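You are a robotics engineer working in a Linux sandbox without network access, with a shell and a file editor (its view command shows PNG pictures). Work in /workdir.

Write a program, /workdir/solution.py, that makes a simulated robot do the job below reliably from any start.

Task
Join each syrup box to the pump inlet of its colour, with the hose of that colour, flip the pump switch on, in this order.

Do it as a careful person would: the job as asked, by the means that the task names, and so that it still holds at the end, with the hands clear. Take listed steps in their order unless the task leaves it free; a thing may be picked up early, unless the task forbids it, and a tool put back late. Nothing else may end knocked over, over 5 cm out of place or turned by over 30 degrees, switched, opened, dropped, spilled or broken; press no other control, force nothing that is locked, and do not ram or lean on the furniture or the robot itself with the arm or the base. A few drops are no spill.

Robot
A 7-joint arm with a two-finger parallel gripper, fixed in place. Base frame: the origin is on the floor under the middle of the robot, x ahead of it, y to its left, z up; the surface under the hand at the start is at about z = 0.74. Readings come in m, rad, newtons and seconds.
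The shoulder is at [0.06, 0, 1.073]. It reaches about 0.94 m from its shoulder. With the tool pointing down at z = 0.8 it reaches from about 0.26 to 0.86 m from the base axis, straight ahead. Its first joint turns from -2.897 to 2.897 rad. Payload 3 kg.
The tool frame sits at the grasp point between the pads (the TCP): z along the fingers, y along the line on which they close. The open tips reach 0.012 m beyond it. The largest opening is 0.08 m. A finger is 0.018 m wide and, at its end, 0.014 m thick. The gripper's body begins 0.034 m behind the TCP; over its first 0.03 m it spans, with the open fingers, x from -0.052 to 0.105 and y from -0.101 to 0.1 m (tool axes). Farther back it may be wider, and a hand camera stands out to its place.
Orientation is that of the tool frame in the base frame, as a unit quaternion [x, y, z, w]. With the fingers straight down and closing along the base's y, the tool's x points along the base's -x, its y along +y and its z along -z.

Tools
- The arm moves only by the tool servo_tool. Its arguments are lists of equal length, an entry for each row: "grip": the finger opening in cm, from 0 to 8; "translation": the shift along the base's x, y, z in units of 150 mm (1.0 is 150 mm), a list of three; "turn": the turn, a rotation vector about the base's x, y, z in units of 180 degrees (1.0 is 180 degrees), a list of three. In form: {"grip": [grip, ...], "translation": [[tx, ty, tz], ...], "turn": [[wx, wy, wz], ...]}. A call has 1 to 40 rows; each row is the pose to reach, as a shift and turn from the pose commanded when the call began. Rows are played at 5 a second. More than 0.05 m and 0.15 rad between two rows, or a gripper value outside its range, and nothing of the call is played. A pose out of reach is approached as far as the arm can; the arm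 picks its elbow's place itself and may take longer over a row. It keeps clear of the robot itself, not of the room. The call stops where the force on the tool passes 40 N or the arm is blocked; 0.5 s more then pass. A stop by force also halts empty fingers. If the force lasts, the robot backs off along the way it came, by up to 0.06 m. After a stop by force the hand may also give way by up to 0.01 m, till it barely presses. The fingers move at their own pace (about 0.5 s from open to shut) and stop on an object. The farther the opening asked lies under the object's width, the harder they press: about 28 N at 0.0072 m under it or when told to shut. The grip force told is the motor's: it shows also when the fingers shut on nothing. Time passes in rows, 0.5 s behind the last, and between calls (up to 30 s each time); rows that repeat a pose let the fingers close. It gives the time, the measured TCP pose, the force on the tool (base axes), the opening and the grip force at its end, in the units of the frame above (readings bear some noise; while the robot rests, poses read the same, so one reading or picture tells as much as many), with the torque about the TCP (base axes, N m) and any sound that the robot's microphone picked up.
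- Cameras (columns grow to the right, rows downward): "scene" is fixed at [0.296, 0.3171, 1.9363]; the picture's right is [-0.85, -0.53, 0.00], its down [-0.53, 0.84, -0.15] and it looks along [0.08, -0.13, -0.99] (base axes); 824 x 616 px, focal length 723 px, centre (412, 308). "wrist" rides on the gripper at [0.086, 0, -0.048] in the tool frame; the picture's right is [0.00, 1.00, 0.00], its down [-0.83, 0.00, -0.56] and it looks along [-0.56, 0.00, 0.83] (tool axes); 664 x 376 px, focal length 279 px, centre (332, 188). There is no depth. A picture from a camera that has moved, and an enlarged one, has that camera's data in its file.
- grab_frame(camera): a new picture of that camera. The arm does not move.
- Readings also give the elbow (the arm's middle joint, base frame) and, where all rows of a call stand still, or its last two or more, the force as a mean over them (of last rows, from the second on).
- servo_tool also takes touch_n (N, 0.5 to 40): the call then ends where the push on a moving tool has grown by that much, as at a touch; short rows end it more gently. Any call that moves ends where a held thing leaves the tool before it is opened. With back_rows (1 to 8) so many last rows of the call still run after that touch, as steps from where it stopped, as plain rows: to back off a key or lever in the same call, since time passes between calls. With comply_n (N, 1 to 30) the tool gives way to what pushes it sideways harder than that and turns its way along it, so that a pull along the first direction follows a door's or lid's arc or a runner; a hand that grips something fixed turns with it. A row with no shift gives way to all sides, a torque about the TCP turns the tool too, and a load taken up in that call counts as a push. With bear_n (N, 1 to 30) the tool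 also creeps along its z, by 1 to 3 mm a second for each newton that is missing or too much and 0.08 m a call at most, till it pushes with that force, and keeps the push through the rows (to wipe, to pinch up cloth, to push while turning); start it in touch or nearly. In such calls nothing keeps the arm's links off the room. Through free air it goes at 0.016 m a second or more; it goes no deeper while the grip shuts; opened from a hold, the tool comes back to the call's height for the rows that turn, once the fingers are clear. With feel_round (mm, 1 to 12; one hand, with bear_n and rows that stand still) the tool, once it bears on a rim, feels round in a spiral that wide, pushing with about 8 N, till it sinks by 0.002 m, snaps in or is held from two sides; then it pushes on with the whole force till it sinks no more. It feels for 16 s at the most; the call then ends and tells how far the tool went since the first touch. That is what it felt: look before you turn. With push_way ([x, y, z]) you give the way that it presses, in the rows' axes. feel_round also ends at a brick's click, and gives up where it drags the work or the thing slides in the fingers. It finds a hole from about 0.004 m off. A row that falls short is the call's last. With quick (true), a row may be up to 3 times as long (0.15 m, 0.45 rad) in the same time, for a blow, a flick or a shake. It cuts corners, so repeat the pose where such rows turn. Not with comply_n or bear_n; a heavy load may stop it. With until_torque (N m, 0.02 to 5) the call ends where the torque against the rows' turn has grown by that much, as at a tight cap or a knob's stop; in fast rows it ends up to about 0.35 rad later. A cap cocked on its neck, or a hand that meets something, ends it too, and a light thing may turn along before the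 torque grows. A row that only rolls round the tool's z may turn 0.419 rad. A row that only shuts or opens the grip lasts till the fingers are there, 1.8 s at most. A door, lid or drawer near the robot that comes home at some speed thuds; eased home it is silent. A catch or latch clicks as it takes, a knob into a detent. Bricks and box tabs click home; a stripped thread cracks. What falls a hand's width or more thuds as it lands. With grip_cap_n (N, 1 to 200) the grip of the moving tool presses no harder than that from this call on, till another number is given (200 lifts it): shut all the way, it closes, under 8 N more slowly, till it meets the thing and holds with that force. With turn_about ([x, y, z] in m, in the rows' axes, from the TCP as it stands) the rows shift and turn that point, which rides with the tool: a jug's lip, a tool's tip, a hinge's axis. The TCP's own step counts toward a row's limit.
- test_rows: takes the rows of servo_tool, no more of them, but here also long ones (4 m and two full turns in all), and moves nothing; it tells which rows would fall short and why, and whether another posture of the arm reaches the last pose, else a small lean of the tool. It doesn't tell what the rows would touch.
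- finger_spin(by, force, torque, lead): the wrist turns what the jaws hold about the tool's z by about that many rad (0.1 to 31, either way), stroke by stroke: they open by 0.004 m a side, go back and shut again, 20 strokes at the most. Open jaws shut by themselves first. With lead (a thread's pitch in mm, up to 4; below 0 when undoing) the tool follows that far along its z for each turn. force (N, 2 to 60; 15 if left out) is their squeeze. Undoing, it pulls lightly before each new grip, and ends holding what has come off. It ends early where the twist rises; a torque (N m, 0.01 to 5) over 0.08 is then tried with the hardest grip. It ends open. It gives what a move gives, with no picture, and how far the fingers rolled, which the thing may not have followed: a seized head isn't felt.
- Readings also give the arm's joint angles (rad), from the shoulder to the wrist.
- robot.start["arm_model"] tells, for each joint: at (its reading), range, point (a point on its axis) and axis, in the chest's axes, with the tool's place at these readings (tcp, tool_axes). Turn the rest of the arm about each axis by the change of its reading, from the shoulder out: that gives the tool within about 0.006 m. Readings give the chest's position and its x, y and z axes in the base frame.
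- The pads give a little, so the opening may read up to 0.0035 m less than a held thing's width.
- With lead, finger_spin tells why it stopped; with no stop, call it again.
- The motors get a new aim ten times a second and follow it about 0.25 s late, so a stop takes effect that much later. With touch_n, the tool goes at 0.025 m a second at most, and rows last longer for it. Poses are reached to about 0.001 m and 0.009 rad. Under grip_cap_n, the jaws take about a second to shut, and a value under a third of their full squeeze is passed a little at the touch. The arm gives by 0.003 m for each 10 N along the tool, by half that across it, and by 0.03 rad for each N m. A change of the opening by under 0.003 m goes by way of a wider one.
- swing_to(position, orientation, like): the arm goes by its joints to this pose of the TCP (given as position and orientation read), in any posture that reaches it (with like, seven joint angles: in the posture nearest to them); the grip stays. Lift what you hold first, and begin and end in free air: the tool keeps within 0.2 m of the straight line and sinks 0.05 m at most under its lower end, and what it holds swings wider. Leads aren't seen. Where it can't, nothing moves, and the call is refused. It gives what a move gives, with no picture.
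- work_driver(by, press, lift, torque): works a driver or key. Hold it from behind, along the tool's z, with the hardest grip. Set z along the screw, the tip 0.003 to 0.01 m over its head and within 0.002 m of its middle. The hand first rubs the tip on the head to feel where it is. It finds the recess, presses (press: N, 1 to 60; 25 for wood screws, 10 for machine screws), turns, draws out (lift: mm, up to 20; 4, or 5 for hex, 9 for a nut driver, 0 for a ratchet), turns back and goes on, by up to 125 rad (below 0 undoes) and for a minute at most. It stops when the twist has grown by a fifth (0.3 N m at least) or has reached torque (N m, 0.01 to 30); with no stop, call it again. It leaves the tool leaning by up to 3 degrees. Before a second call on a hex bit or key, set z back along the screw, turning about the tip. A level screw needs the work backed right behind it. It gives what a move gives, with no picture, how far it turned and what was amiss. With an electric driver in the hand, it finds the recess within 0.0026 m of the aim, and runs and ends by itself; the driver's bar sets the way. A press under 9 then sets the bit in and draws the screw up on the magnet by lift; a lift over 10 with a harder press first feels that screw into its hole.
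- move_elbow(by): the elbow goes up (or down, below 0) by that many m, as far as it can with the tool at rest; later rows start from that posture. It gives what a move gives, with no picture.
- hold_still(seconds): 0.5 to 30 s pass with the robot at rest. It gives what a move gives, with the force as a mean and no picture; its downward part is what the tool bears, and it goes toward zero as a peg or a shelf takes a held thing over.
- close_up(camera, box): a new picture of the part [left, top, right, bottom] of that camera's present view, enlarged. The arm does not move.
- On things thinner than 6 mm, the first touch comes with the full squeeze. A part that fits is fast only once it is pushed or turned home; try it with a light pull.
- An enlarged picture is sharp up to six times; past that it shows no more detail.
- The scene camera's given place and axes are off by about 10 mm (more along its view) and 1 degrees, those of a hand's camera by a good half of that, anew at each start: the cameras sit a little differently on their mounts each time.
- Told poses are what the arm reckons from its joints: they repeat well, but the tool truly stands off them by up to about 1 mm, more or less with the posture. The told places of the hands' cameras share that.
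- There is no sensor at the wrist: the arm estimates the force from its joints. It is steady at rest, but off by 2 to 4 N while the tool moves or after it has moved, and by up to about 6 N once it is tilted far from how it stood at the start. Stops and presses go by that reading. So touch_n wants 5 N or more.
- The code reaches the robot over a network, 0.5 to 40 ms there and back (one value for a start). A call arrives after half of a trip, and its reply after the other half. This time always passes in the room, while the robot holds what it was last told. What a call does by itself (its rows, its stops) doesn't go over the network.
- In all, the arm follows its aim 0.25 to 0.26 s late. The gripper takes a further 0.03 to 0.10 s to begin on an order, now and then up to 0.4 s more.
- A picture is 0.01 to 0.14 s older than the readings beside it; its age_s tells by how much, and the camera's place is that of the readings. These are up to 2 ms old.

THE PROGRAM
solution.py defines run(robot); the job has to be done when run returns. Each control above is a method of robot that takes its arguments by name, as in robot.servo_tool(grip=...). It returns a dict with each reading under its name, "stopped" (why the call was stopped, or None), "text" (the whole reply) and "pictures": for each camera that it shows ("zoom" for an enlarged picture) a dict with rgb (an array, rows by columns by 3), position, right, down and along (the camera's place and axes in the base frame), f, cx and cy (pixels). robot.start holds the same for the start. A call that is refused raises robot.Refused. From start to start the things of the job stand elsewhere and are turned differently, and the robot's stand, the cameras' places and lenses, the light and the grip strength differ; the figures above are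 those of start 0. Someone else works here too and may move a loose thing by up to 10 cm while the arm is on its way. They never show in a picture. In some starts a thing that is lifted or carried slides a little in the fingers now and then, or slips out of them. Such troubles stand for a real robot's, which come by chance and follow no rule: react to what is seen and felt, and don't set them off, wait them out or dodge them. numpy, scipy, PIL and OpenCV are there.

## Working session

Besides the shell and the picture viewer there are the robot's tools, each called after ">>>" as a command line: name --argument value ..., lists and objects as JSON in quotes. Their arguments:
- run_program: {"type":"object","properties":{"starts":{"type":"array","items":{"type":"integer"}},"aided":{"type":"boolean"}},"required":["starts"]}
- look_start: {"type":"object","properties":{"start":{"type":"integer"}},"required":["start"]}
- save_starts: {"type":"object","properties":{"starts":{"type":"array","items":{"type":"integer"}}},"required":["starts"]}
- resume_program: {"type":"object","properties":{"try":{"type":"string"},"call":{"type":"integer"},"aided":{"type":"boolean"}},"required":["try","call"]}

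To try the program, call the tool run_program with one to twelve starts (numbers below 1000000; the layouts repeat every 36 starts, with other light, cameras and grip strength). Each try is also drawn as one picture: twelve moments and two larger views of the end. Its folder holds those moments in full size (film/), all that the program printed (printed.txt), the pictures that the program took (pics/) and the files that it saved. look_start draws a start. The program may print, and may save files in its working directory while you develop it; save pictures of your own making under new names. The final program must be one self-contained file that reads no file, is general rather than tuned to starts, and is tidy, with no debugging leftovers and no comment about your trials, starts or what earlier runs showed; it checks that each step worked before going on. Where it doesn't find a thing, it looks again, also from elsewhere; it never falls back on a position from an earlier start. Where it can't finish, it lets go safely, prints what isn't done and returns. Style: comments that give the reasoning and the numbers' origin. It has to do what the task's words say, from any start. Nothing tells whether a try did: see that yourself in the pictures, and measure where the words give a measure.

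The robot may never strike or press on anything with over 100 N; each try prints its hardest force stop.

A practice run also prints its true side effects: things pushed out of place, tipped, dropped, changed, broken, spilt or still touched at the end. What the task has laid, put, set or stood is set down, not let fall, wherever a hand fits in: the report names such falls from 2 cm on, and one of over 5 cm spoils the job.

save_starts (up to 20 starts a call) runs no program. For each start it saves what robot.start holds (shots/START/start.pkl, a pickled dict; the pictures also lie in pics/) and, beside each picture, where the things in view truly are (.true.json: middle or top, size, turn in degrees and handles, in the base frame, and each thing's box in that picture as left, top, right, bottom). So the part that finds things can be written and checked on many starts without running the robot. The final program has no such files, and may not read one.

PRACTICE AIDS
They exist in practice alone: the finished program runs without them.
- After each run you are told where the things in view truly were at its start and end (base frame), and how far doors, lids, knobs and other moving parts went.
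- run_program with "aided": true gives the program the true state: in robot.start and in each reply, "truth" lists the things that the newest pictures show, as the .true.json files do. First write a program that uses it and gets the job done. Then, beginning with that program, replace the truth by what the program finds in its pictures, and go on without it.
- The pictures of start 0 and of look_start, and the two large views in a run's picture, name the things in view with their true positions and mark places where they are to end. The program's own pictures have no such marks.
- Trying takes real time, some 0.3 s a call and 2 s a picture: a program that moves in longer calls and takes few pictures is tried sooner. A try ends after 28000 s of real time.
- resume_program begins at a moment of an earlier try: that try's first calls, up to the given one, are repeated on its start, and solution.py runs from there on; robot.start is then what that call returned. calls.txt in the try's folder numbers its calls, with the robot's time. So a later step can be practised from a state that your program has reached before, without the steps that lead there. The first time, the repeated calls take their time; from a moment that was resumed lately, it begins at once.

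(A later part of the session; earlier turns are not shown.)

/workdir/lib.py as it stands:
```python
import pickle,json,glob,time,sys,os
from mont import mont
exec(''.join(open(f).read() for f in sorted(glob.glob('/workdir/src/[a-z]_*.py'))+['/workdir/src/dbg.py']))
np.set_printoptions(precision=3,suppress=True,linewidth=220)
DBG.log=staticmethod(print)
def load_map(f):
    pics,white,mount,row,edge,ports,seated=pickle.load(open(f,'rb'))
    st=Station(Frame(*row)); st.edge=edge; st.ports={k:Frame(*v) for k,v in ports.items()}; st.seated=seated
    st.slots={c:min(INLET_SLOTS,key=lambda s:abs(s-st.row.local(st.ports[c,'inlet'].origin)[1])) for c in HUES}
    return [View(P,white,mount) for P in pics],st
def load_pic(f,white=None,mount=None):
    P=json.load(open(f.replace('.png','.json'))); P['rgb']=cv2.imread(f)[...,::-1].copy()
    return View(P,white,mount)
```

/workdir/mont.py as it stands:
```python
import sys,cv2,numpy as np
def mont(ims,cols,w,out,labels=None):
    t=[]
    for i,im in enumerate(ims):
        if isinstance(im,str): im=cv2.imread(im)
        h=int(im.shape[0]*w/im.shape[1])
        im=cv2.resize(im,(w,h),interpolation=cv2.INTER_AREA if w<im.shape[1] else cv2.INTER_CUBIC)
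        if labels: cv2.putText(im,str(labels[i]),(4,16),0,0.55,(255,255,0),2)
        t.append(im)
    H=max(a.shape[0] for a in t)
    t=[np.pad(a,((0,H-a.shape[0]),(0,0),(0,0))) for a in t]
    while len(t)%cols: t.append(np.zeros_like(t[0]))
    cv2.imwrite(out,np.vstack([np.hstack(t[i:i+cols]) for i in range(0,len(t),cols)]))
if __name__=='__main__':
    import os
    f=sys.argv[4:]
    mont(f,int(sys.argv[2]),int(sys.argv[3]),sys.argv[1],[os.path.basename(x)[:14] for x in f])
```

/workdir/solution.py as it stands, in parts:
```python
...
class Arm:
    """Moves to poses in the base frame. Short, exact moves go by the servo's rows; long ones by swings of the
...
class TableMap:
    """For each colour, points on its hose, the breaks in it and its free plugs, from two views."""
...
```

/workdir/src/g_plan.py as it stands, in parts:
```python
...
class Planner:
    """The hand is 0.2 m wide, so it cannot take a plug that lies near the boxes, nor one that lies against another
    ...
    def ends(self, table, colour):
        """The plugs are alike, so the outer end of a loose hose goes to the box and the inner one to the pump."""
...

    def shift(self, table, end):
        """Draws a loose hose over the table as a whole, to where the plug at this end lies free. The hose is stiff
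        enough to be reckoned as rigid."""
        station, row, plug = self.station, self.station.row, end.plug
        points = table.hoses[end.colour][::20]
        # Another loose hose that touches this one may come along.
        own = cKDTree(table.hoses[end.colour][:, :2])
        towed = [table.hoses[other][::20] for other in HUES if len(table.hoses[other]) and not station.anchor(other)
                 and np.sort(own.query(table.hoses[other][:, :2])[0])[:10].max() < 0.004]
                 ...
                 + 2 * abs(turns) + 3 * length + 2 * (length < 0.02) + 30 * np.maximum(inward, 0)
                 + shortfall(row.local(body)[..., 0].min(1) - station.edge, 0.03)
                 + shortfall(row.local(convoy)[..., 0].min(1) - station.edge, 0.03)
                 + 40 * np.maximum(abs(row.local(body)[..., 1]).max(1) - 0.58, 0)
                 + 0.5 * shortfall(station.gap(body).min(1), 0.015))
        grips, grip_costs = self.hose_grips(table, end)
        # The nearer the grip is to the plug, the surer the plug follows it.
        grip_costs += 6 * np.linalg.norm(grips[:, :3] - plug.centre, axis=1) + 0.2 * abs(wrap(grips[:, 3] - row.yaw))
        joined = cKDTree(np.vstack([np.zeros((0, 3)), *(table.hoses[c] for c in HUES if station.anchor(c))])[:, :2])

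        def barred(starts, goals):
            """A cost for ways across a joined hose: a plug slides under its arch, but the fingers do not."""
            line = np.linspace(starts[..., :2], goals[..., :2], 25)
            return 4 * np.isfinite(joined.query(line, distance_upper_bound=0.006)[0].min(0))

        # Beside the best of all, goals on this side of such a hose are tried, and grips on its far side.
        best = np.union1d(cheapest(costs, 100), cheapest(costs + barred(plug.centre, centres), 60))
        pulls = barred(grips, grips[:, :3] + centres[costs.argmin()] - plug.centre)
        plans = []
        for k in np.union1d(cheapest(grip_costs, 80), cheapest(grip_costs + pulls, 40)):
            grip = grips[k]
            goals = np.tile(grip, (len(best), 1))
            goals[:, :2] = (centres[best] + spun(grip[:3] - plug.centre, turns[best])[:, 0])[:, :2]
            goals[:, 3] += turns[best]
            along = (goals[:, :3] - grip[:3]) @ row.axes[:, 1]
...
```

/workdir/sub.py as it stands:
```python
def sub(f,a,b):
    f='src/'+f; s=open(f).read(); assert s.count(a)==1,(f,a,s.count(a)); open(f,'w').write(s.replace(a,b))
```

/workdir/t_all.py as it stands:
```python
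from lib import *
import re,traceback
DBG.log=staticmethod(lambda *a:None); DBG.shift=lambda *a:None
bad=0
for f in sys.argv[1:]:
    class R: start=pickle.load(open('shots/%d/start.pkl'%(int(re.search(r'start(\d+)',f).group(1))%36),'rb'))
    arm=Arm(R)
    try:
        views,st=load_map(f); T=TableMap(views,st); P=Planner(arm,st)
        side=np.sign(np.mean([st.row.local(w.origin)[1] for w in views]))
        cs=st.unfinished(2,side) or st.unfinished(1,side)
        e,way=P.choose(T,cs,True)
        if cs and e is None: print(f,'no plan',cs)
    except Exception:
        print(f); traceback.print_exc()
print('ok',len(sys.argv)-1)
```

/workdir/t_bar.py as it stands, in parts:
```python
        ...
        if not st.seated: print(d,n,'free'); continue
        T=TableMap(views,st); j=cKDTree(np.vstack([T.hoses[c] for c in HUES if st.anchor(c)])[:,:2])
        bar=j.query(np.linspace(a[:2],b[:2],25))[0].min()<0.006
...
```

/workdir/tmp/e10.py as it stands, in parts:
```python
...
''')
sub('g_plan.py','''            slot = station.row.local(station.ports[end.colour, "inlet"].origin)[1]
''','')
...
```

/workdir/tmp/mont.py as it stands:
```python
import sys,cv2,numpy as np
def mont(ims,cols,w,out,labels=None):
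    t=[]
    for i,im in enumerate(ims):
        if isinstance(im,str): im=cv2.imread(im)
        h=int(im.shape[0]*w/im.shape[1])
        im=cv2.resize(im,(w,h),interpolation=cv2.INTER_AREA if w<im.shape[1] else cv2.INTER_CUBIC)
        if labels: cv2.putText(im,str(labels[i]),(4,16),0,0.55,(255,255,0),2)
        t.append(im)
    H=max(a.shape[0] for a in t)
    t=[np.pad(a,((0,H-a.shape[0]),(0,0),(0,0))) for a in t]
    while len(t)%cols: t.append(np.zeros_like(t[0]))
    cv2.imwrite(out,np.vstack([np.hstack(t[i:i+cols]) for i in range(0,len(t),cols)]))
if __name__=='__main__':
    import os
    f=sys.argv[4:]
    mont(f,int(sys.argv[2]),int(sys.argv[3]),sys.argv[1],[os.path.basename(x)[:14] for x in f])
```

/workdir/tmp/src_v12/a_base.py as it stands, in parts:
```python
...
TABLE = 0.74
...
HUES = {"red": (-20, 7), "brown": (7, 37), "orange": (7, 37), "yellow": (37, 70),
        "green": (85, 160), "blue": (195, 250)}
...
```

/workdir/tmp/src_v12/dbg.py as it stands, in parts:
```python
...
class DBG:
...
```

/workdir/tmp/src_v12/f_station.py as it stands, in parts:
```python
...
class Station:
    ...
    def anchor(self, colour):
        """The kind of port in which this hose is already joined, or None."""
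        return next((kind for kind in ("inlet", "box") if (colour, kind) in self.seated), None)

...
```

View /workdir/tmp/m.png

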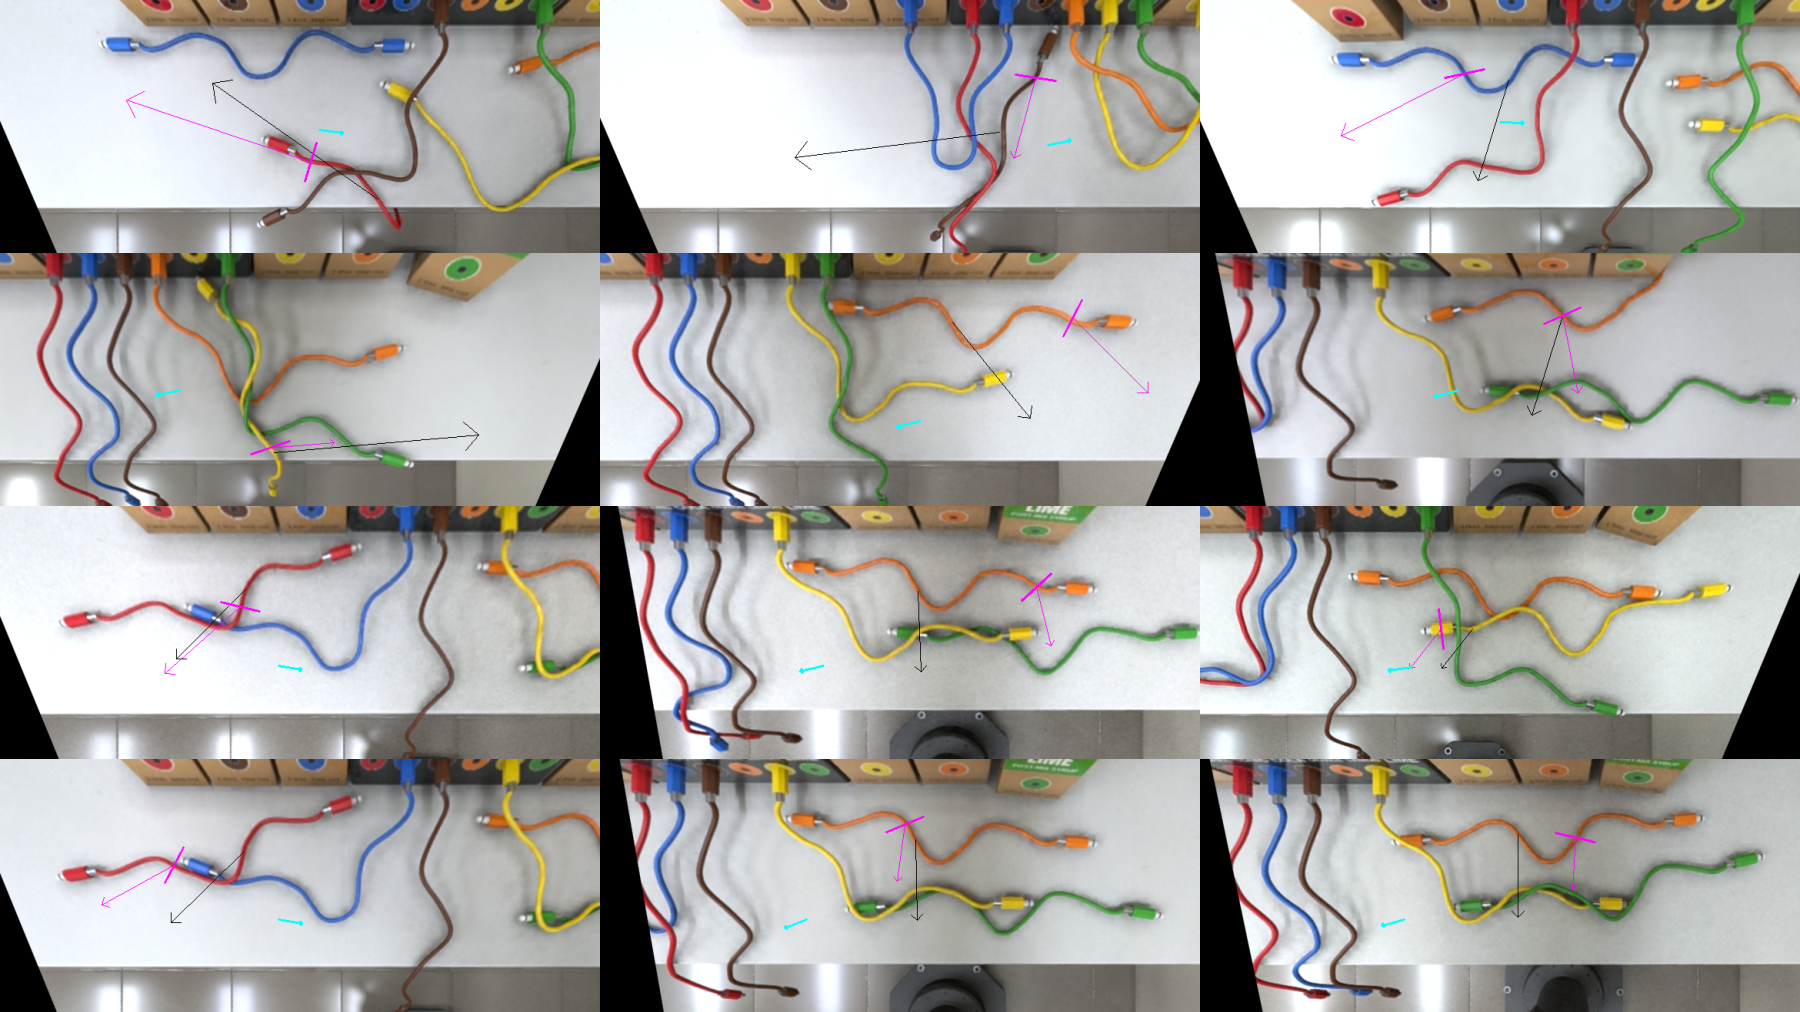

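```bash
cd /workdir && python3 - <<'E'
from sub import sub
sub('g_plan.py','''        joined = cKDTree(np.vstack([np.zeros((0, 3)), *(table.hoses[c] for c in HUES if station.anchor(c))])[:, :2])

        def barred(starts, goals):
            """A cost for ways across a joined hose: a plug slides under its arch, but the fingers do not."""
            line = np.linspace(starts[..., :2], goals[..., :2], 25)
            return 4 * np.isfinite(joined.query(line, distance_upper_bound=0.006)[0].min(0))

        # Beside the best of all, goals on this side of such a hose are tried, and grips on its far side.
''','''        joined = np.vstack([np.zeros((0, 3)), *(table.hoses[colour] for colour in HUES if station.anchor(colour))])
        arches = cKDTree(joined[joined[:, 2] > TABLE + 0.018, :2])

        def barred(starts, goals):
            """A cost for ways across the arch of a joined hose. Fingers lifted by 2 cm pass over its flat part."""
            line = np.linspace(starts[..., :2], goals[..., :2], 25)
            return 4 * np.isfinite(arches.query(line, distance_upper_bound=0.006)[0].min(0))

        # Beside the best of all, goals on this side of an arch are tried, and grips on its far side.
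''')
E
sed -i 's/j=cKDTree(np.vstack(\[T.hoses\[c\] for c in HUES if st.anchor(c)\])\[:,:2\])/j=np.vstack([T.hoses[c] for c in HUES if st.anchor(c)]); j=cKDTree(j[j[:,2]>TABLE+0.018,:2])/' t_bar.py
rm -f tmp/bar_*; (grep BAR tmp/bar.txt | cut -d' ' -f1 | sort -u | xargs python3 t_bar.py | grep -v free) & python3 t_122.py | grep -v '^    (\|pick'; wait
```

```text
177 179
shift? ('yellow', 'inlet') seen cost 2.3 plug [-109. -126.] 110 to [-180. -166.] 110 grip [ -81. -319.] -13 0 z13 to [-151. -359.] -13
shift? ('orange', 'inlet') seen cost 3.3 plug [-60. -21.] 88 to [-150. -201.] 88 grip [ -69. -165.] 35 25 z16 to [-159. -345.] 35
  -> ('yellow', 'inlet') True
196 198
  -> ('yellow', 'inlet') False
227 229
shift? ('orange', 'inlet') GUESS cost 6.7 plug [-12.  72.] 54 to [-130.  -28.] 79 grip [-155. -161.] 42 0 z13 to [-160. -300.] 67
  -> ('orange', 'inlet') True
245 248
shift? ('orange', 'inlet') GUESS cost 7.1 plug [-14.  68.] 49 to [-180.  -32.] 99 grip [-162. -135.] 67 0 z13 to [-120. -276.] 117
  -> ('orange', 'inlet') True
264 266
shift? ('orange', 'inlet') GUESS cost 8.1 plug [-15.  56.] 48 to [-190.  116.] 98 grip [-124.  -54.] -7 0 z13 to [-175.  -37.] 43
  -> ('orange', 'inlet') True
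283 285
shift? ('orange', 'inlet') seen cost 7.5 plug [-27.  30.] 57 to [-160. -170.] 107 grip [-195.  -90.] 46 0 z13 to [-176. -376.] 96
  -> ('orange', 'inlet') True
304 306
shift? ('orange', 'inlet') seen cost 4.4 plug [-35.  21.] 35 to [-140. -179.] 85 grip [-188. -122.] 0 0 z13 to [-129. -388.] 50
  -> ('orange', 'inlet') True
323 325
shift? ('orange', 'inlet') seen cost 6.1 plug [-51.  18.] 34 to [-110.  -22.] 59 grip [-91. -12.] 0 0 z16 to [-134.  -67.] 25
  -> ('orange', 'inlet') True
341 343
shift? ('orange', 'inlet') seen cost 5.3 plug [-62.  10.] 26 to [-170.  -30.] 76 grip [-95. -10.] 13 25 z16 to [-175.  -68.] 63
  -> ('orange', 'inlet') True
runs/035_start57 111 BAR ('brown', 'inlet') []
runs/039_start64 029 BAR ('orange', 'inlet') []
runs/039_start71 020 BAR ('yellow', 'inlet') []
runs/043_start100 008 BAR ('red', 'inlet') []
runs/043_start106 013 BAR ('orange', 'inlet') []
```

View /workdir/tmp/m.png

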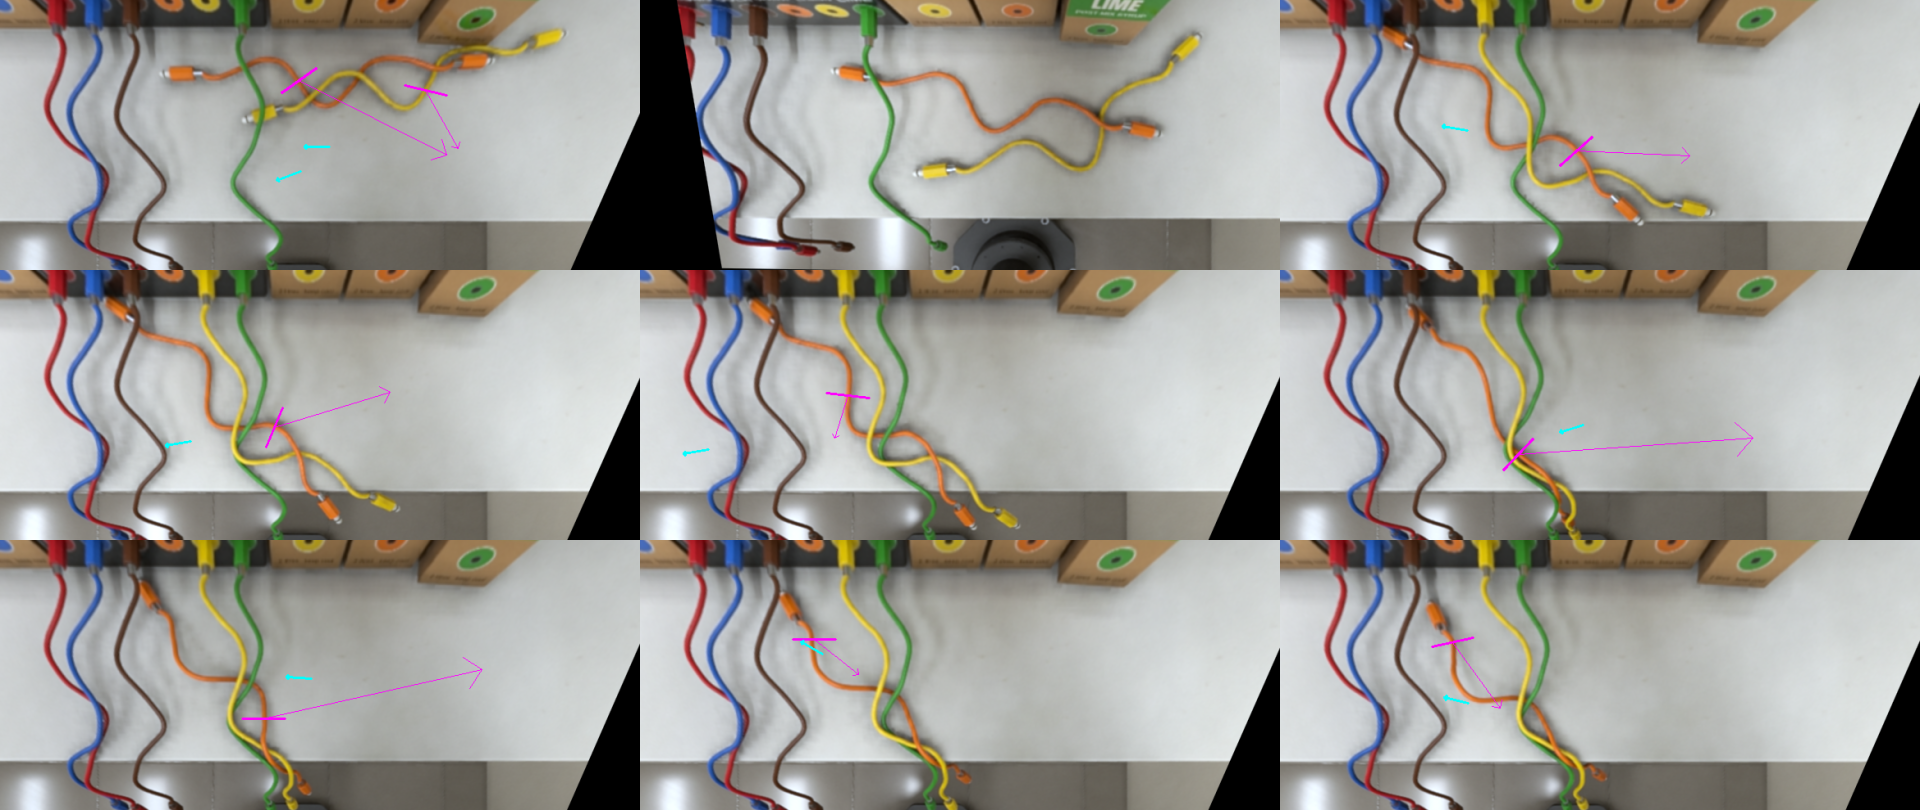

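```bash
cd /workdir && python3 - <<'E'
from sub import sub
sub('g_plan.py','''        joined = np.vstack([np.zeros((0, 3)), *(table.hoses[colour] for colour in HUES if station.anchor(colour))])
        arches = cKDTree(joined[joined[:, 2] > TABLE + 0.018, :2])

        def barred(starts, goals):
            """A cost for ways across the arch of a joined hose. Fingers lifted by 2 cm pass over its flat part."""
            line = np.linspace(starts[..., :2], goals[..., :2], 25)
            return 4 * np.isfinite(arches.query(line, distance_upper_bound=0.006)[0].min(0))

        # Beside''','''        barred = self.barrier(table)
        # Beside''')
sub('g_plan.py','''    def shift(self, table, end):''','''    def barrier(self, table):
        """The cost of straight ways, as a function of their ends, for crossing a joined hose within the 0.19 m in
        which it arches down to the table. A plug slides under such an arch, but the fingers do not."""
        arches = [np.zeros((0, 2))]
        for port in self.station.seated:
            points = table.hoses[port[0]][:, :2]
            arches.append(points[np.linalg.norm(points - self.station.ports[port].origin[:2], axis=1) < 0.19])
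        tree = cKDTree(np.vstack(arches))

        def cost(starts, goals):
            line = np.linspace(starts[..., :2], goals[..., :2], 25)
            return 4 * np.isfinite(tree.query(line, distance_upper_bound=0.006)[0].min(0))

        return cost

    def shift(self, table, end):''')
E
sed -i 's/^        bar=.*/        bar=Planner(None,st).barrier(T)(a,b)/' t_bar.py
rm -f tmp/bar_*; (grep BAR tmp/bar.txt | cut -d' ' -f1 | sort -u | xargs python3 t_bar.py | grep -v free) & python3 t_122.py | grep -v '^    (\|pick'; wait
python3 - <<'E'
# empty inputs must not raise
from lib import *
class R: start=pickle.load(open('shots/17/start.pkl','rb'))
DBG.log=staticmethod(lambda *a:None); DBG.shift=lambda *a:None
views,st=load_map('runs/043_start89/d000_map.pkl'); T=TableMap(views,st); P=Planner(Arm(R),st)
e=next(P.ends(T,'green')); print(st.seated, P.shift(T,e)[0])
P.hose_grips=lambda t,e:(np.zeros((0,6)),np.zeros(0)); print(P.shift(T,e))
E
(ls runs/043_start*/d*_map.pkl | awk 'NR%3==1' | xargs -n 26 -P 2 python3 t_all.py); ./final.sh; grep -n -A62 '    def shift' solution.py | sed -n 26,60p
```

```text
177 179
shift? ('yellow', 'inlet') seen cost 2.3 plug [-109. -126.] 110 to [-180. -166.] 110 grip [ -81. -319.] -13 0 z13 to [-151. -359.] -13
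shift? ('orange', 'inlet') seen cost 3.3 plug [-60. -21.] 88 to [-150. -201.] 88 grip [ -69. -165.] 35 25 z16 to [-159. -345.] 35
  -> ('yellow', 'inlet') True
196 198
  -> ('yellow', 'inlet') False
227 229
shift? ('orange', 'inlet') GUESS cost 6.7 plug [-12.  72.] 54 to [-130.  -28.] 79 grip [-155. -161.] 42 0 z13 to [-160. -300.] 67
  -> ('orange', 'inlet') True
245 248
shift? ('orange', 'inlet') GUESS cost 7.1 plug [-14.  68.] 49 to [-180.  -32.] 99 grip [-162. -135.] 67 0 z13 to [-120. -276.] 117
  -> ('orange', 'inlet') True
264 266
shift? ('orange', 'inlet') GUESS cost 8.1 plug [-15.  56.] 48 to [-190.  116.] 98 grip [-124.  -54.] -7 0 z13 to [-175.  -37.] 43
  -> ('orange', 'inlet') True
283 285
shift? ('orange', 'inlet') seen cost 7.5 plug [-27.  30.] 57 to [-160. -170.] 107 grip [-195.  -90.] 46 0 z13 to [-176. -376.] 96
  -> ('orange', 'inlet') True
304 306
shift? ('orange', 'inlet') seen cost 4.4 plug [-35.  21.] 35 to [-140. -179.] 85 grip [-188. -122.] 0 0 z13 to [-129. -388.] 50
  -> ('orange', 'inlet') True
323 325
shift? ('orange', 'inlet') seen cost 6.1 plug [-51.  18.] 34 to [-110.  -22.] 59 grip [-91. -12.] 0 0 z16 to [-134.  -67.] 25
  -> ('orange', 'inlet') True
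341 343
shift? ('orange', 'inlet') seen cost 5.3 plug [-62.  10.] 26 to [-170.  -30.] 76 grip [-95. -10.] 13 25 z16 to [-175.  -68.] 63
  -> ('orange', 'inlet') True
runs/035_start57 111 BAR ('brown', 'inlet') []
runs/039_start71 020 BAR ('yellow', 'inlet') []
set() 1.1011032143866604
(inf, None)
ok 26
ok 1
ok 26
0
  1825  12631 101468 solution.py
1320-        grips, grip_costs = self.hose_grips(table, end)
1321-        # The nearer the grip is to the plug, the surer the plug follows it.
1322-        grip_costs += 6 * np.linalg.norm(grips[:, :3] - plug.centre, axis=1) + 0.2 * abs(wrap(grips[:, 3] - row.yaw))
1323-        barred = self.barrier(table)
1324-        # Beside the best of all, goals on this side of an arch are tried, and grips on its far side.
1325-        best = np.union1d(cheapest(costs, 100), cheapest(costs + barred(plug.centre, centres), 60))
1326-        pulls = barred(grips, grips[:, :3] + centres[costs.argmin()] - plug.centre)
1327-        plans = []
1328-        for k in np.union1d(cheapest(grip_costs, 80), cheapest(grip_costs + pulls, 40)):
1329-            grip = grips[k]
1330-            goals = np.tile(grip, (len(best), 1))
1331-            goals[:, :2] = (centres[best] + spun(grip[:3] - plug.centre, turns[best])[:, 0])[:, :2]
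1332-            goals[:, 3] += turns[best]
1333-            along = (goals[:, :3] - grip[:3]) @ row.axes[:, 1]
1334-            # A piece of over 0.15 m that is pushed ahead of the fingers veers off.
1335-            ahead = (np.sign(along)[:, None] * ((points - grip[:3]) @ row.axes[:, 1])).max(1)
1336-            total = (grip_costs[k] + costs[best] + awkward(goals) + 60 * abs(along) * np.maximum(ahead - 0.15, 0)
1337-                     + 0.7 * shortfall(table.room(end.colour, goals, FOOTPRINT), 0.005) + barred(grip, goals)
1338-                     + shortfall(row.local(goals[:, :3])[:, 0] - station.edge, 0.02))
1339-            for j in cheapest(total, 2):
1340-                # Lifted over its neighbours, the hose goes mostly lengthwise first, to get out from among them.
1341-                corner = shifted(grip + 0.3 * (goals[j] - grip), 0.4 * along[j] * row.axes[:, 1])
1342-                way = [grip, *(shifted(pose, 0.02 * UP) for pose in (grip, corner, goals[j])), goals[j]]
1343-                plans.append((total[j], way))
1344-        return self.first_open(plans)
1345-
1346-    def fetch(self, table, end):
1347-        """Lifts a hose that is joined at one end, swings it round that end and lays it along the table. The spoke
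1348-        runs from the joined end to the grip, and the tail from there to the plug."""
1349-        station, row, root = self.station, self.station.row, end.root
1350-        toward = np.sign((station.ports[end.port].origin - root) @ row.axes[:, 1])
1351-        sides, angles, bends = grid([1, -1], np.radians([35, 45, 55, 65, 75]), np.radians([0, 15, 30, 45])).T
1352-        outward = row.yaw + np.pi
1353-        spokes, tails = outward - sides * angles, outward - sides * (angles + bends)
1354-        # A hanging tail has bends that are not seen. Each time it falls off again, it is turned farther in.
```

```bash
cd /workdir && cp solution.py tmp/final_v13.py && cp -r src tmp/src_v13 && md5sum solution.py
```

```text
84ed809697cf4cb418c7c090533ec26b  solution.py
```

>>> run_program --starts '[158,143,145,149,161]'

```text
start 158: the program ran to its end; ended at 993 s after 590 calls; force stops 0; side effects: none; picture: runs/046_start158/film.png
truly, at the start (base frame, m): brown hose middle [0.002, 0.581, 0.744]; brown hose plug middle [-0.121, 0.71, 0.748], turned 45.0 degrees; brown hose plug middle [0.13, 0.458, 0.748], turned -135.0 degrees; orange hose middle [0.399, 0.402, 0.745]; orange hose plug middle [0.273, 0.527, 0.748], turned 47.0 degrees; orange hose plug middle [0.534, 0.286, 0.748], turned -130.0 degrees; red hose middle [0.002, 0.673, 0.744]; red hose plug middle [-0.136, 0.785, 0.748], turned 52.0 degrees; red hose plug middle [0.145, 0.567, 0.748], turned -128.0 degrees; green hose middle [0.38, 0.253, 0.744]; green hose plug middle [0.249, 0.374, 0.748], turned 48.0 degrees; green hose plug middle [0.515, 0.137, 0.748], turned -132.0 degrees; blue hose middle [0.09, 0.692, 0.744]; blue hose plug middle [-0.032, 0.822,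 0.748], turned 44.0 degrees; blue hose plug middle [0.216, 0.567, 0.748], turned -136.0 degrees; yellow hose middle [0.462, 0.332, 0.746]
truly, at the end (base frame, m): brown hose middle [0.133, 0.616, 0.775]; brown hose plug middle [0.106, 0.759, 0.785], turned -43.0 degrees; brown hose plug middle [0.277, 0.589, 0.785], turned -47.0 degrees; orange hose middle [0.333, 0.417, 0.775]; orange hose plug middle [0.307, 0.56, 0.785], turned -43.0 degrees; orange hose plug middle [0.476, 0.389, 0.785], turned -47.0 degrees; red hose middle [0.076, 0.679, 0.772]; red hose plug middle [0.043, 0.823, 0.785], turned -44.0 degrees; red hose plug middle [0.221, 0.646, 0.785], turned -47.0 degrees; green hose middle [0.385, 0.354, 0.773]; green hose plug middle [0.362, 0.503, 0.785], turned -43.0 degrees; green hose plug middle [0.526, 0.311, 0.785], turned -50.0 degrees; blue hose middle [0.138, 0.583, 0.772]; blue hose plug middle [0.17, 0.696, 0.785], turned -45.0 degrees; blue hose plug middle [0.25, 0.617, 0.785], turned -45.0 degrees; yellow hose middle [0.306, 0.416, 0.769]
All six hoses are joined and the pump is on.

start 143: the program ran to its end; ended at 1066 s after 660 calls; force stops 0; side effects: none; picture: runs/046_start143/film.png
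truly, at the start (base frame, m): brown hose middle [0.395, 0.437, 0.744]; brown hose plug middle [0.408, 0.615, 0.748], turned -3.0 degrees; brown hose plug middle [0.389, 0.26, 0.748], turned 177.0 degrees; orange hose middle [0.499, 0.003, 0.744]; orange hose plug middle [0.513, 0.181, 0.748], turned -3.0 degrees; orange hose plug middle [0.493, -0.175, 0.748], turned 177.0 degrees; red hose middle [0.454, 0.447, 0.744]; red hose plug middle [0.453, 0.625, 0.748], turned 1.0 degrees; red hose plug middle [0.461, 0.269, 0.748], turned -179.0 degrees; green hose middle [0.4, -0.066, 0.744]; green hose plug middle [0.386, 0.111, 0.748], turned 5.0 degrees; green hose plug middle [0.42, -0.243, 0.748], turned -175.0 degrees; blue hose middle [0.497, 0.471, 0.744]; blue hose plug middle [0.498, 0.649, 0.748], turned 1.0 degrees; blue hose plug middle [0.503, 0.293, 0.748], turned -179.0 degrees; yellow hose middle [0.457, -0.089, 0.745]
truly, at the end (base frame, m): brown hose middle [0.481, 0.341, 0.775]; brown hose plug middle [0.562, 0.462, 0.785], turned -89.0 degrees; brown hose plug middle [0.563, 0.221, 0.785], turned -92.0 degrees; orange hose middle [0.481, 0.059, 0.77]; orange hose plug middle [0.563, 0.179, 0.785], turned -88.0 degrees; orange hose plug middle [0.563, -0.061, 0.785], turned -92.0 degrees; red hose middle [0.484, 0.426, 0.772]; red hose plug middle [0.563, 0.552, 0.785], turned -89.0 degrees; red hose plug middle [0.563, 0.3, 0.785], turned -91.0 degrees; green hose middle [0.48, -0.019, 0.774]; green hose plug middle [0.563, 0.1, 0.785], turned -89.0 degrees; green hose plug middle [0.558, -0.153, 0.785], turned -107.0 degrees; blue hose middle [0.46, 0.316, 0.771]; blue hose plug middle [0.562, 0.372, 0.785], turned -90.0 degrees; blue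 hose plug middle [0.563, 0.26, 0.785], turned -91.0 degrees; yellow hose middle [0.459, 0.079, 0.779]
All six hoses are joined and the pump is on.

start 145: the program ran to its end; ended at 882 s after 550 calls; force stops 0; side effects: none; picture: runs/046_start145/film.png
truly, at the start (base frame, m): brown hose middle [0.04, 0.509, 0.744]; brown hose plug middle [-0.091, 0.632, 0.748], turned 49.0 degrees; brown hose plug middle [0.172, 0.387, 0.748], turned -135.0 degrees; orange hose middle [0.504, 0.24, 0.744]; orange hose plug middle [0.36, 0.344, 0.748], turned 55.0 degrees; orange hose plug middle [0.652, 0.141, 0.748], turned -125.0 degrees; red hose middle [0.109, 0.532, 0.744]; red hose plug middle [-0.023, 0.653, 0.748], turned 51.0 degrees; red hose plug middle [0.241, 0.41, 0.748], turned -133.0 degrees; green hose middle [0.399, 0.183, 0.744]; green hose plug middle [0.281, 0.317, 0.748], turned 42.0 degrees; green hose plug middle [0.523, 0.054, 0.748], turned -137.0 degrees; blue hose middle [0.145, 0.562, 0.744]; blue hose plug middle [0.018, 0.687, 0.748], turned 47.0 degrees; blue hose plug middle [0.277, 0.442, 0.748], turned -134.0 degrees; yellow hose middle [0.411, 0.227, 0.744]
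truly, at the end (base frame, m): brown hose middle [0.168, 0.51, 0.777]; brown hose plug middle [0.142, 0.654, 0.785], turned -44.0 degrees; brown hose plug middle [0.312, 0.483, 0.785], turned -47.0 degrees; orange hose middle [0.369, 0.31, 0.778]; orange hose plug middle [0.342, 0.454, 0.785], turned -43.0 degrees; orange hose plug middle [0.512, 0.284, 0.785], turned -47.0 degrees; red hose middle [0.111, 0.574, 0.772]; red hose plug middle [0.079, 0.717, 0.785], turned -44.0 degrees; red hose plug middle [0.256, 0.54, 0.785], turned -47.0 degrees; green hose middle [0.425, 0.248, 0.775]; green hose plug middle [0.398, 0.396, 0.785], turned -43.0 degrees; green hose plug middle [0.575, 0.209, 0.785], turned -48.0 degrees; blue hose middle [0.172, 0.479, 0.769]; blue hose plug middle [0.206, 0.59, 0.785], turned -45.0 degrees; blue hose plug middle [0.284, 0.511, 0.785], turned -46.0 degrees; yellow hose middle [0.363, 0.302, 0.773]
All six hoses are joined and the pump is on.

start 149: the program ran to its end; ended at 1080 s after 674 calls; force stops 3, the hardest at 40 N; side effects: none; picture: runs/046_start149/film.png
truly, at the start (base frame, m): brown hose middle [-0.015, 0.539, 0.744]; brown hose plug middle [-0.143, 0.663, 0.748], turned 47.0 degrees; brown hose plug middle [0.118, 0.42, 0.748], turned -133.0 degrees; orange hose middle [0.451, 0.277, 0.744]; orange hose plug middle [0.331, 0.409, 0.748], turned 43.0 degrees; orange hose plug middle [0.576, 0.15, 0.748], turned -137.0 degrees; red hose middle [0.067, 0.564, 0.744]; red hose plug middle [-0.064, 0.684, 0.748], turned 49.0 degrees; red hose plug middle [0.203, 0.449, 0.748], turned -131.0 degrees; green hose middle [0.345, 0.204, 0.744]; green hose plug middle [0.205, 0.314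, 0.748], turned 53.0 degrees; green hose plug middle [0.49, 0.1, 0.748], turned -127.0 degrees; blue hose middle [0.104, 0.629, 0.744]; blue hose plug middle [-0.032, 0.744, 0.748], turned 51.0 degrees; blue hose plug middle [0.244, 0.519, 0.748], turned -129.0 degrees; yellow hose middle [0.398, 0.262, 0.744]
truly, at the end (base frame, m): brown hose middle [0.135, 0.546, 0.775]; brown hose plug middle [0.107, 0.689, 0.785], turned -43.0 degrees; brown hose plug middle [0.277, 0.518, 0.785], turned -46.0 degrees; orange hose middle [0.335, 0.346, 0.779]; orange hose plug middle [0.306, 0.489, 0.785], turned -43.0 degrees; orange hose plug middle [0.477, 0.319, 0.785], turned -46.0 degrees; red hose middle [0.075, 0.608, 0.771]; red hose plug middle [0.043, 0.752, 0.785], turned -44.0 degrees; red hose plug middle [0.22, 0.575, 0.785], turned -47.0 degrees; green hose middle [0.384, 0.28, 0.777]; green hose plug middle [0.363, 0.432, 0.785], turned -43.0 degrees; green hose plug middle [0.529, 0.233, 0.785], turned -46.0 degrees; blue hose middle [0.138, 0.512, 0.77]; blue hose plug middle [0.17, 0.625, 0.784], turned -45.0 degrees; blue hose plug middle [0.249, 0.546, 0.785], turned -45.0 degrees; yellow hose middle [0.325, 0.339, 0.775]
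All six hoses are joined and the pump is on.

start 161: the program ran to its end; ended at 991 s after 613 calls; force stops 0; side effects: none; picture: runs/046_start161/film.png
truly, at the start (base frame, m): brown hose middle [0.474, -0.056, 0.744]; brown hose plug middle [0.612, 0.056, 0.748], turned -50.0 degrees; brown hose plug middle [0.34, -0.173, 0.748], turned 130.0 degrees; orange hose middle [0.276, -0.453, 0.744]; orange hose plug middle [0.422, -0.35, 0.748], turned -54.0 degrees; orange hose plug middle [0.135, -0.561, 0.748], turned 126.0 degrees; red hose middle [0.662, -0.041, 0.744]; red hose plug middle [0.827, 0.029, 0.748], turned -63.0 degrees; red hose plug middle [0.51, -0.134, 0.748], turned 117.0 degrees; green hose middle [0.189, -0.38, 0.744]; green hose plug middle [0.327, -0.268, 0.748], turned -50.0 degrees; green hose plug middle [0.055, -0.498, 0.748], turned 130.0 degrees; blue hose middle [0.586, -0.147, 0.744]; blue hose plug middle [0.726, -0.037, 0.748], turned -51.0 degrees; blue hose plug middle [0.451, -0.264, 0.748], turned 130.0 degrees; yellow hose middle [0.239, -0.401, 0.744]
truly, at the end (base frame, m): brown hose middle [0.546, -0.134, 0.775]; brown hose plug middle [0.689, -0.107, 0.784], turned -134.0 degrees; brown hose plug middle [0.519, -0.278, 0.785], turned -136.0 degrees; orange hose middle [0.344, -0.335, 0.782]; orange hose plug middle [0.489, -0.307, 0.785], turned -133.0 degrees; orange hose plug middle [0.319, -0.478, 0.785], turned -135.0 degrees; red hose middle [0.607, -0.074, 0.776]; red hose plug middle [0.752, -0.043, 0.785], turned -133.0 degrees; red hose plug middle [0.574, -0.22, 0.785], turned -137.0 degrees; green hose middle [0.301, -0.408, 0.781]; green hose plug middle [0.432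, -0.362, 0.785], turned -134.0 degrees; green hose plug middle [0.244, -0.537, 0.785], turned -145.0 degrees; blue hose middle [0.513, -0.138, 0.767]; blue hose plug middle [0.625, -0.17, 0.785], turned -134.0 degrees; blue hose plug middle [0.546, -0.249, 0.785], turned -135.0 degrees; yellow hose middle [0.35, -0.302, 0.764]
All six hoses are joined and the pump is on.
```

>>> run_program --starts '[152,155,163,166,171]'

```text
start 152: the program ran to its end; ended at 901 s after 564 calls; force stops 0; side effects: none; picture: runs/047_start152/film.png
truly, at the start (base frame, m): brown hose middle [0.165, 0.584, 0.744]; brown hose plug middle [0.037, 0.708, 0.748], turned 47.0 degrees; brown hose plug middle [0.298, 0.465, 0.748], turned -133.0 degrees; orange hose middle [0.554, 0.401, 0.744]; orange hose plug middle [0.442, 0.54, 0.748], turned 40.0 degrees; orange hose plug middle [0.67, 0.267, 0.748], turned -140.0 degrees; red hose middle [0.165, 0.663, 0.744]; red hose plug middle [0.03, 0.779, 0.748], turned 50.0 degrees; red hose plug middle [0.305, 0.552, 0.748], turned -130.0 degrees; green hose middle [0.5, 0.299, 0.744]; green hose plug middle [0.375, 0.426, 0.748], turned 46.0 degrees; green hose plug middle [0.63, 0.178, 0.748], turned -134.0 degrees; blue hose middle [0.236, 0.701, 0.744]; blue hose plug middle [0.126, 0.841, 0.748], turned 39.0 degrees; blue hose plug middle [0.351, 0.565, 0.748], turned -141.0 degrees; yellow hose middle [0.524, 0.346, 0.744]
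truly, at the end (base frame, m): brown hose middle [0.275, 0.616, 0.777]; brown hose plug middle [0.248, 0.76, 0.785], turned -45.0 degrees; brown hose plug middle [0.418, 0.588, 0.785], turned -46.0 degrees; orange hose middle [0.476, 0.415, 0.772]; orange hose plug middle [0.447, 0.559, 0.785], turned -43.0 degrees; orange hose plug middle [0.619, 0.39, 0.785], turned -45.0 degrees; red hose middle [0.217, 0.679, 0.773]; red hose plug middle [0.184, 0.823, 0.785], turned -44.0 degrees; red hose plug middle [0.362, 0.646, 0.785], turned -47.0 degrees; green hose middle [0.531, 0.356, 0.774]; green hose plug middle [0.505, 0.503, 0.785], turned -43.0 degrees; green hose plug middle [0.67, 0.311, 0.785], turned -52.0 degrees; blue hose middle [0.28, 0.585, 0.764]; blue hose plug middle [0.311, 0.696, 0.784], turned -46.0 degrees; blue hose plug middle [0.391, 0.617, 0.785], turned -45.0 degrees; yellow hose middle [0.443, 0.42, 0.771]
All six hoses are joined and the pump is on.

start 155: the program ran to its end; ended at 1086 s after 655 calls; force stops 0; side effects: none; picture: runs/047_start155/film.png
truly, at the start (base frame, m): brown hose middle [0.003, 0.531, 0.744]; brown hose plug middle [0.119, 0.396, 0.748], turned -141.0 degrees; orange hose middle [0.466, 0.28, 0.744]; orange hose plug middle [0.35, 0.416, 0.748], turned 42.0 degrees; orange hose plug middle [0.586, 0.149, 0.748], turned -139.0 degrees; red hose middle [0.082, 0.538, 0.744]; red hose plug middle [-0.042, 0.665, 0.748], turned 45.0 degrees; red hose plug middle [0.211, 0.415, 0.748], turned -135.0 degrees; green hose middle [0.377, 0.194, 0.744]; green hose plug middle [0.25, 0.318, 0.748], turned 47.0 degrees; green hose plug middle [0.51, 0.075, 0.748], turned -133.0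 degrees; blue hose middle [0.137, 0.583, 0.744]; blue hose plug middle [0.009, 0.707, 0.748], turned 47.0 degrees; blue hose plug middle [0.269, 0.464, 0.748], turned -133.0 degrees; yellow hose middle [0.395, 0.264, 0.744]; yellow hose plug middle [0.279, 0.4, 0.748], turned 41.0 degrees
truly, at the end (base frame, m): brown hose middle [0.169, 0.51, 0.776]; brown hose plug middle [0.142, 0.653, 0.785], turned -43.0 degrees; brown hose plug middle [0.313, 0.483, 0.785], turned -47.0 degrees; orange hose middle [0.368, 0.31, 0.778]; orange hose plug middle [0.342, 0.454, 0.785], turned -43.0 degrees; orange hose plug middle [0.511, 0.283, 0.785], turned -46.0 degrees; red hose middle [0.11, 0.572, 0.772]; red hose plug middle [0.071, 0.715, 0.785], turned -43.0 degrees; red hose plug middle [0.256, 0.54, 0.785], turned -46.0 degrees; green hose middle [0.42, 0.257, 0.775]; green hose plug middle [0.398, 0.397, 0.785], turned -43.0 degrees; green hose plug middle [0.568, 0.218, 0.785], turned -61.0 degrees; blue hose middle [0.172, 0.477, 0.773]; blue hose plug middle [0.205, 0.59, 0.785], turned -45.0 degrees; blue hose plug middle [0.284, 0.51, 0.785], turned -46.0 degrees; yellow hose middle [0.337, 0.316, 0.765]
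All six hoses are joined and the pump is on.

start 163: the program ran to its end; ended at 1043 s after 624 calls; force stops 0; side effects: none; picture: runs/047_start163/film.png
truly, at the start (base frame, m): brown hose middle [0.404, 0.335, 0.744]; brown hose plug middle [0.393, 0.513, 0.748], turned 5.0 degrees; brown hose plug middle [0.422, 0.158, 0.748], turned -175.0 degrees; orange hose middle [0.524, -0.181, 0.744]; orange hose plug middle [0.513, -0.004, 0.748], turned 8.0 degrees; orange hose plug middle [0.562, -0.357, 0.748], turned -172.0 degrees; red hose middle [0.454, 0.339, 0.744]; red hose plug middle [0.45, 0.516, 0.748], turned 2.0 degrees; red hose plug middle [0.465, 0.161, 0.748], turned -177.0 degrees; green hose middle [0.375, -0.157, 0.744]; green hose plug middle [0.363, 0.021, 0.748], turned 5.0 degrees; green hose plug middle [0.395, -0.334, 0.748], turned -175.0 degrees; blue hose middle [0.52, 0.271, 0.744]; blue hose plug middle [0.506, 0.449, 0.748], turned 6.0 degrees; blue hose plug middle [0.541, 0.094, 0.748], turned -174.0 degrees; yellow hose middle [0.457, -0.178, 0.744]
truly, at the end (base frame, m): brown hose middle [0.48, 0.242, 0.776]; brown hose plug middle [0.563, 0.362, 0.785], turned -88.0 degrees; brown hose plug middle [0.562, 0.121, 0.785], turned -92.0 degrees; orange hose middle [0.477, -0.043, 0.781]; orange hose plug middle [0.563, 0.079, 0.785], turned -88.0 degrees; orange hose plug middle [0.561, -0.162, 0.785], turned -90.0 degrees; red hose middle [0.483, 0.326, 0.772]; red hose plug middle [0.562, 0.452, 0.785], turned -89.0 degrees; red hose plug middle [0.562, 0.2, 0.785], turned -91.0 degrees; green hose middle [0.469, -0.118, 0.775]; green hose plug middle [0.562, -0.001, 0.785], turned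 -88.0 degrees; green hose plug middle [0.542, -0.253, 0.785], turned -97.0 degrees; blue hose middle [0.46, 0.216, 0.772]; blue hose plug middle [0.563, 0.272, 0.785], turned -90.0 degrees; blue hose plug middle [0.563, 0.16, 0.785], turned -90.0 degrees; yellow hose middle [0.467, -0.038, 0.774]
All six hoses are joined and the pump is on.

start 166: the program ran to its end; ended at 861 s after 531 calls; force stops 0; side effects: none; picture: runs/047_start166/film.png
truly, at the start (base frame, m): brown hose middle [0.069, 0.541, 0.744]; brown hose plug middle [-0.045, 0.679, 0.748], turned 41.0 degrees; brown hose plug middle [0.185, 0.404, 0.748], turned -142.0 degrees; orange hose middle [0.509, 0.32, 0.744]; orange hose plug middle [0.389, 0.452, 0.748], turned 43.0 degrees; orange hose plug middle [0.633, 0.193, 0.748], turned -137.0 degrees; red hose middle [0.146, 0.57, 0.744]; red hose plug middle [0.007, 0.684, 0.748], turned 56.0 degrees; red hose plug middle [0.272, 0.44, 0.748], turned -141.0 degrees; green hose middle [0.513, 0.21, 0.745]; green hose plug middle [0.376, 0.323, 0.753], turned 49.0 degrees; green hose plug middle [0.661, 0.112, 0.748], turned -124.0 degrees; blue hose middle [0.168, 0.637, 0.744]; blue hose plug middle [0.038, 0.76, 0.748], turned 48.0 degrees; blue hose plug middle [0.302, 0.52, 0.748], turned -132.0 degrees; yellow hose middle [0.434, 0.258, 0.746]
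truly, at the end (base frame, m): brown hose middle [0.205, 0.545, 0.775]; brown hose plug middle [0.178, 0.689, 0.784], turned -45.0 degrees; brown hose plug middle [0.348, 0.518, 0.785], turned -46.0 degrees; orange hose middle [0.405, 0.346, 0.779]; orange hose plug middle [0.377, 0.489, 0.785], turned -43.0 degrees; orange hose plug middle [0.548, 0.319, 0.785], turned -46.0 degrees; red hose middle [0.147, 0.609, 0.77]; red hose plug middle [0.114, 0.753, 0.784], turned -44.0 degrees; red hose plug middle [0.291, 0.575, 0.785], turned -47.0 degrees; green hose middle [0.465, 0.29, 0.772]; green hose plug middle [0.434, 0.433, 0.785], turned -43.0 degrees; green hose plug middle [0.612, 0.255, 0.784], turned -45.0 degrees; blue hose middle [0.209, 0.514, 0.766]; blue hose plug middle [0.241, 0.625, 0.785], turned -44.0 degrees; blue hose plug middle [0.32, 0.547, 0.785], turned -46.0 degrees; yellow hose middle [0.373, 0.347, 0.776]
All six hoses are joined and the pump is on.

start 171: the program ran to its end; ended at 1123 s after 666 calls; force stops 0; side effects: none; picture: runs/047_start171/film.png
truly, at the start (base frame, m): brown hose middle [0.553, -0.061, 0.744]; brown hose plug middle [0.696, 0.045, 0.748], turned -52.0 degrees; brown hose plug middle [0.415, -0.172, 0.748], turned 128.0 degrees; orange hose middle [0.311, -0.441, 0.744]; orange hose plug middle [0.472, -0.351, 0.748], turned -47.0 degrees; orange hose plug middle [0.211, -0.594, 0.748], turned 133.0 degrees; red hose middle [0.606, -0.081, 0.744]; red hose plug middle [0.746, 0.029, 0.748], turned -51.0 degrees; red hose plug middle [0.471, -0.197, 0.748], turned 129.0 degrees; green hose middle [0.262, -0.369, 0.744]; green hose plug middle [0.389, -0.244, 0.748],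 turned -44.0 degrees; green hose plug middle [0.14, -0.498, 0.748], turned 136.0 degrees; blue hose middle [0.639, -0.173, 0.744]; blue hose plug middle [0.752, -0.035, 0.748], turned -38.0 degrees; blue hose plug middle [0.531, -0.315, 0.748], turned 142.0 degrees; yellow hose middle [0.296, -0.535, 0.744]
truly, at the end (base frame, m): brown hose middle [0.581, -0.169, 0.775]; brown hose plug middle [0.724, -0.142, 0.785], turned -133.0 degrees; brown hose plug middle [0.553, -0.312, 0.785], turned -136.0 degrees; orange hose middle [0.377, -0.37, 0.781]; orange hose plug middle [0.524, -0.341, 0.785], turned -133.0 degrees; orange hose plug middle [0.355, -0.512, 0.785], turned -137.0 degrees; red hose middle [0.637, -0.112, 0.771]; red hose plug middle [0.785, -0.066, 0.785], turned -119.0 degrees; red hose plug middle [0.61, -0.256, 0.785], turned -136.0 degrees; green hose middle [0.326, -0.433, 0.774]; green hose plug middle [0.468, -0.398, 0.785], turned -133.0 degrees; green hose plug middle [0.291, -0.576, 0.785], turned -135.0 degrees; blue hose middle [0.549, -0.173, 0.771]; blue hose plug middle [0.661, -0.205, 0.785], turned -134.0 degrees; blue hose plug middle [0.582, -0.284, 0.785], turned -136.0 degrees; yellow hose middle [0.38, -0.339, 0.78]
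All six hoses are joined and the pump is on.
```

```bash
cd /workdir && python3 - <<'E'
import cv2,glob
from mont import mont
ds=sorted(glob.glob('runs/046_*'))+sorted(glob.glob('runs/047_*'))
a=[];b=[]
for d in ds:
    im=cv2.imread(sorted(glob.glob(d+'/film/*.png'))[-1]); cv2.putText(im,d[9:],(5,40),0,1.3,(0,0,255),3); a.append(im)
    z=cv2.imread(sorted(glob.glob(d+'/pics/*_zoom.png'))[-1]); cv2.putText(z,d[9:],(5,40),0,1.3,(0,255,0),3); b.append(z)
mont(a,4,500,'tmp/m.png'); mont(b,5,360,'tmp/z.png')
E
md5sum solution.py runs/046_start158/solution.py runs/047_start171/solution.py; grep -n -i "DBG\|open(\|pickle\|truth\|start [0-9]\|trial\|earlier run" solution.py; grep -n "print(" solution.py
```

```text
84ed809697cf4cb418c7c090533ec26b  solution.py
84ed809697cf4cb418c7c090533ec26b  runs/046_start158/solution.py
84ed809697cf4cb418c7c090533ec26b  runs/047_start171/solution.py
706:            trial, height = Plug(values[:3], *values[3:]), values[2] - TABLE
707:            errors = [((view.project(trial.world(points)) - border) * normals).sum(1)
710:            errors.append([(height - PLUG_RADIUS) / 0.004, trial.pitch / 0.2])
712:            sunk = max(BODY_RADIUS + PLUG_HALF * abs(trial.pitch) - height, 0)
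1272:    def first_open(self, plans):
1344:        return self.first_open(plans)
1388:        return self.first_open(plans)
1820:            print("Stopped:", trouble)
1823:        print("Stopped:", trouble)
1825:    print("Not done: " + ", ".join(undone) if undone else "All six hoses are joined and the pump is on.")
```

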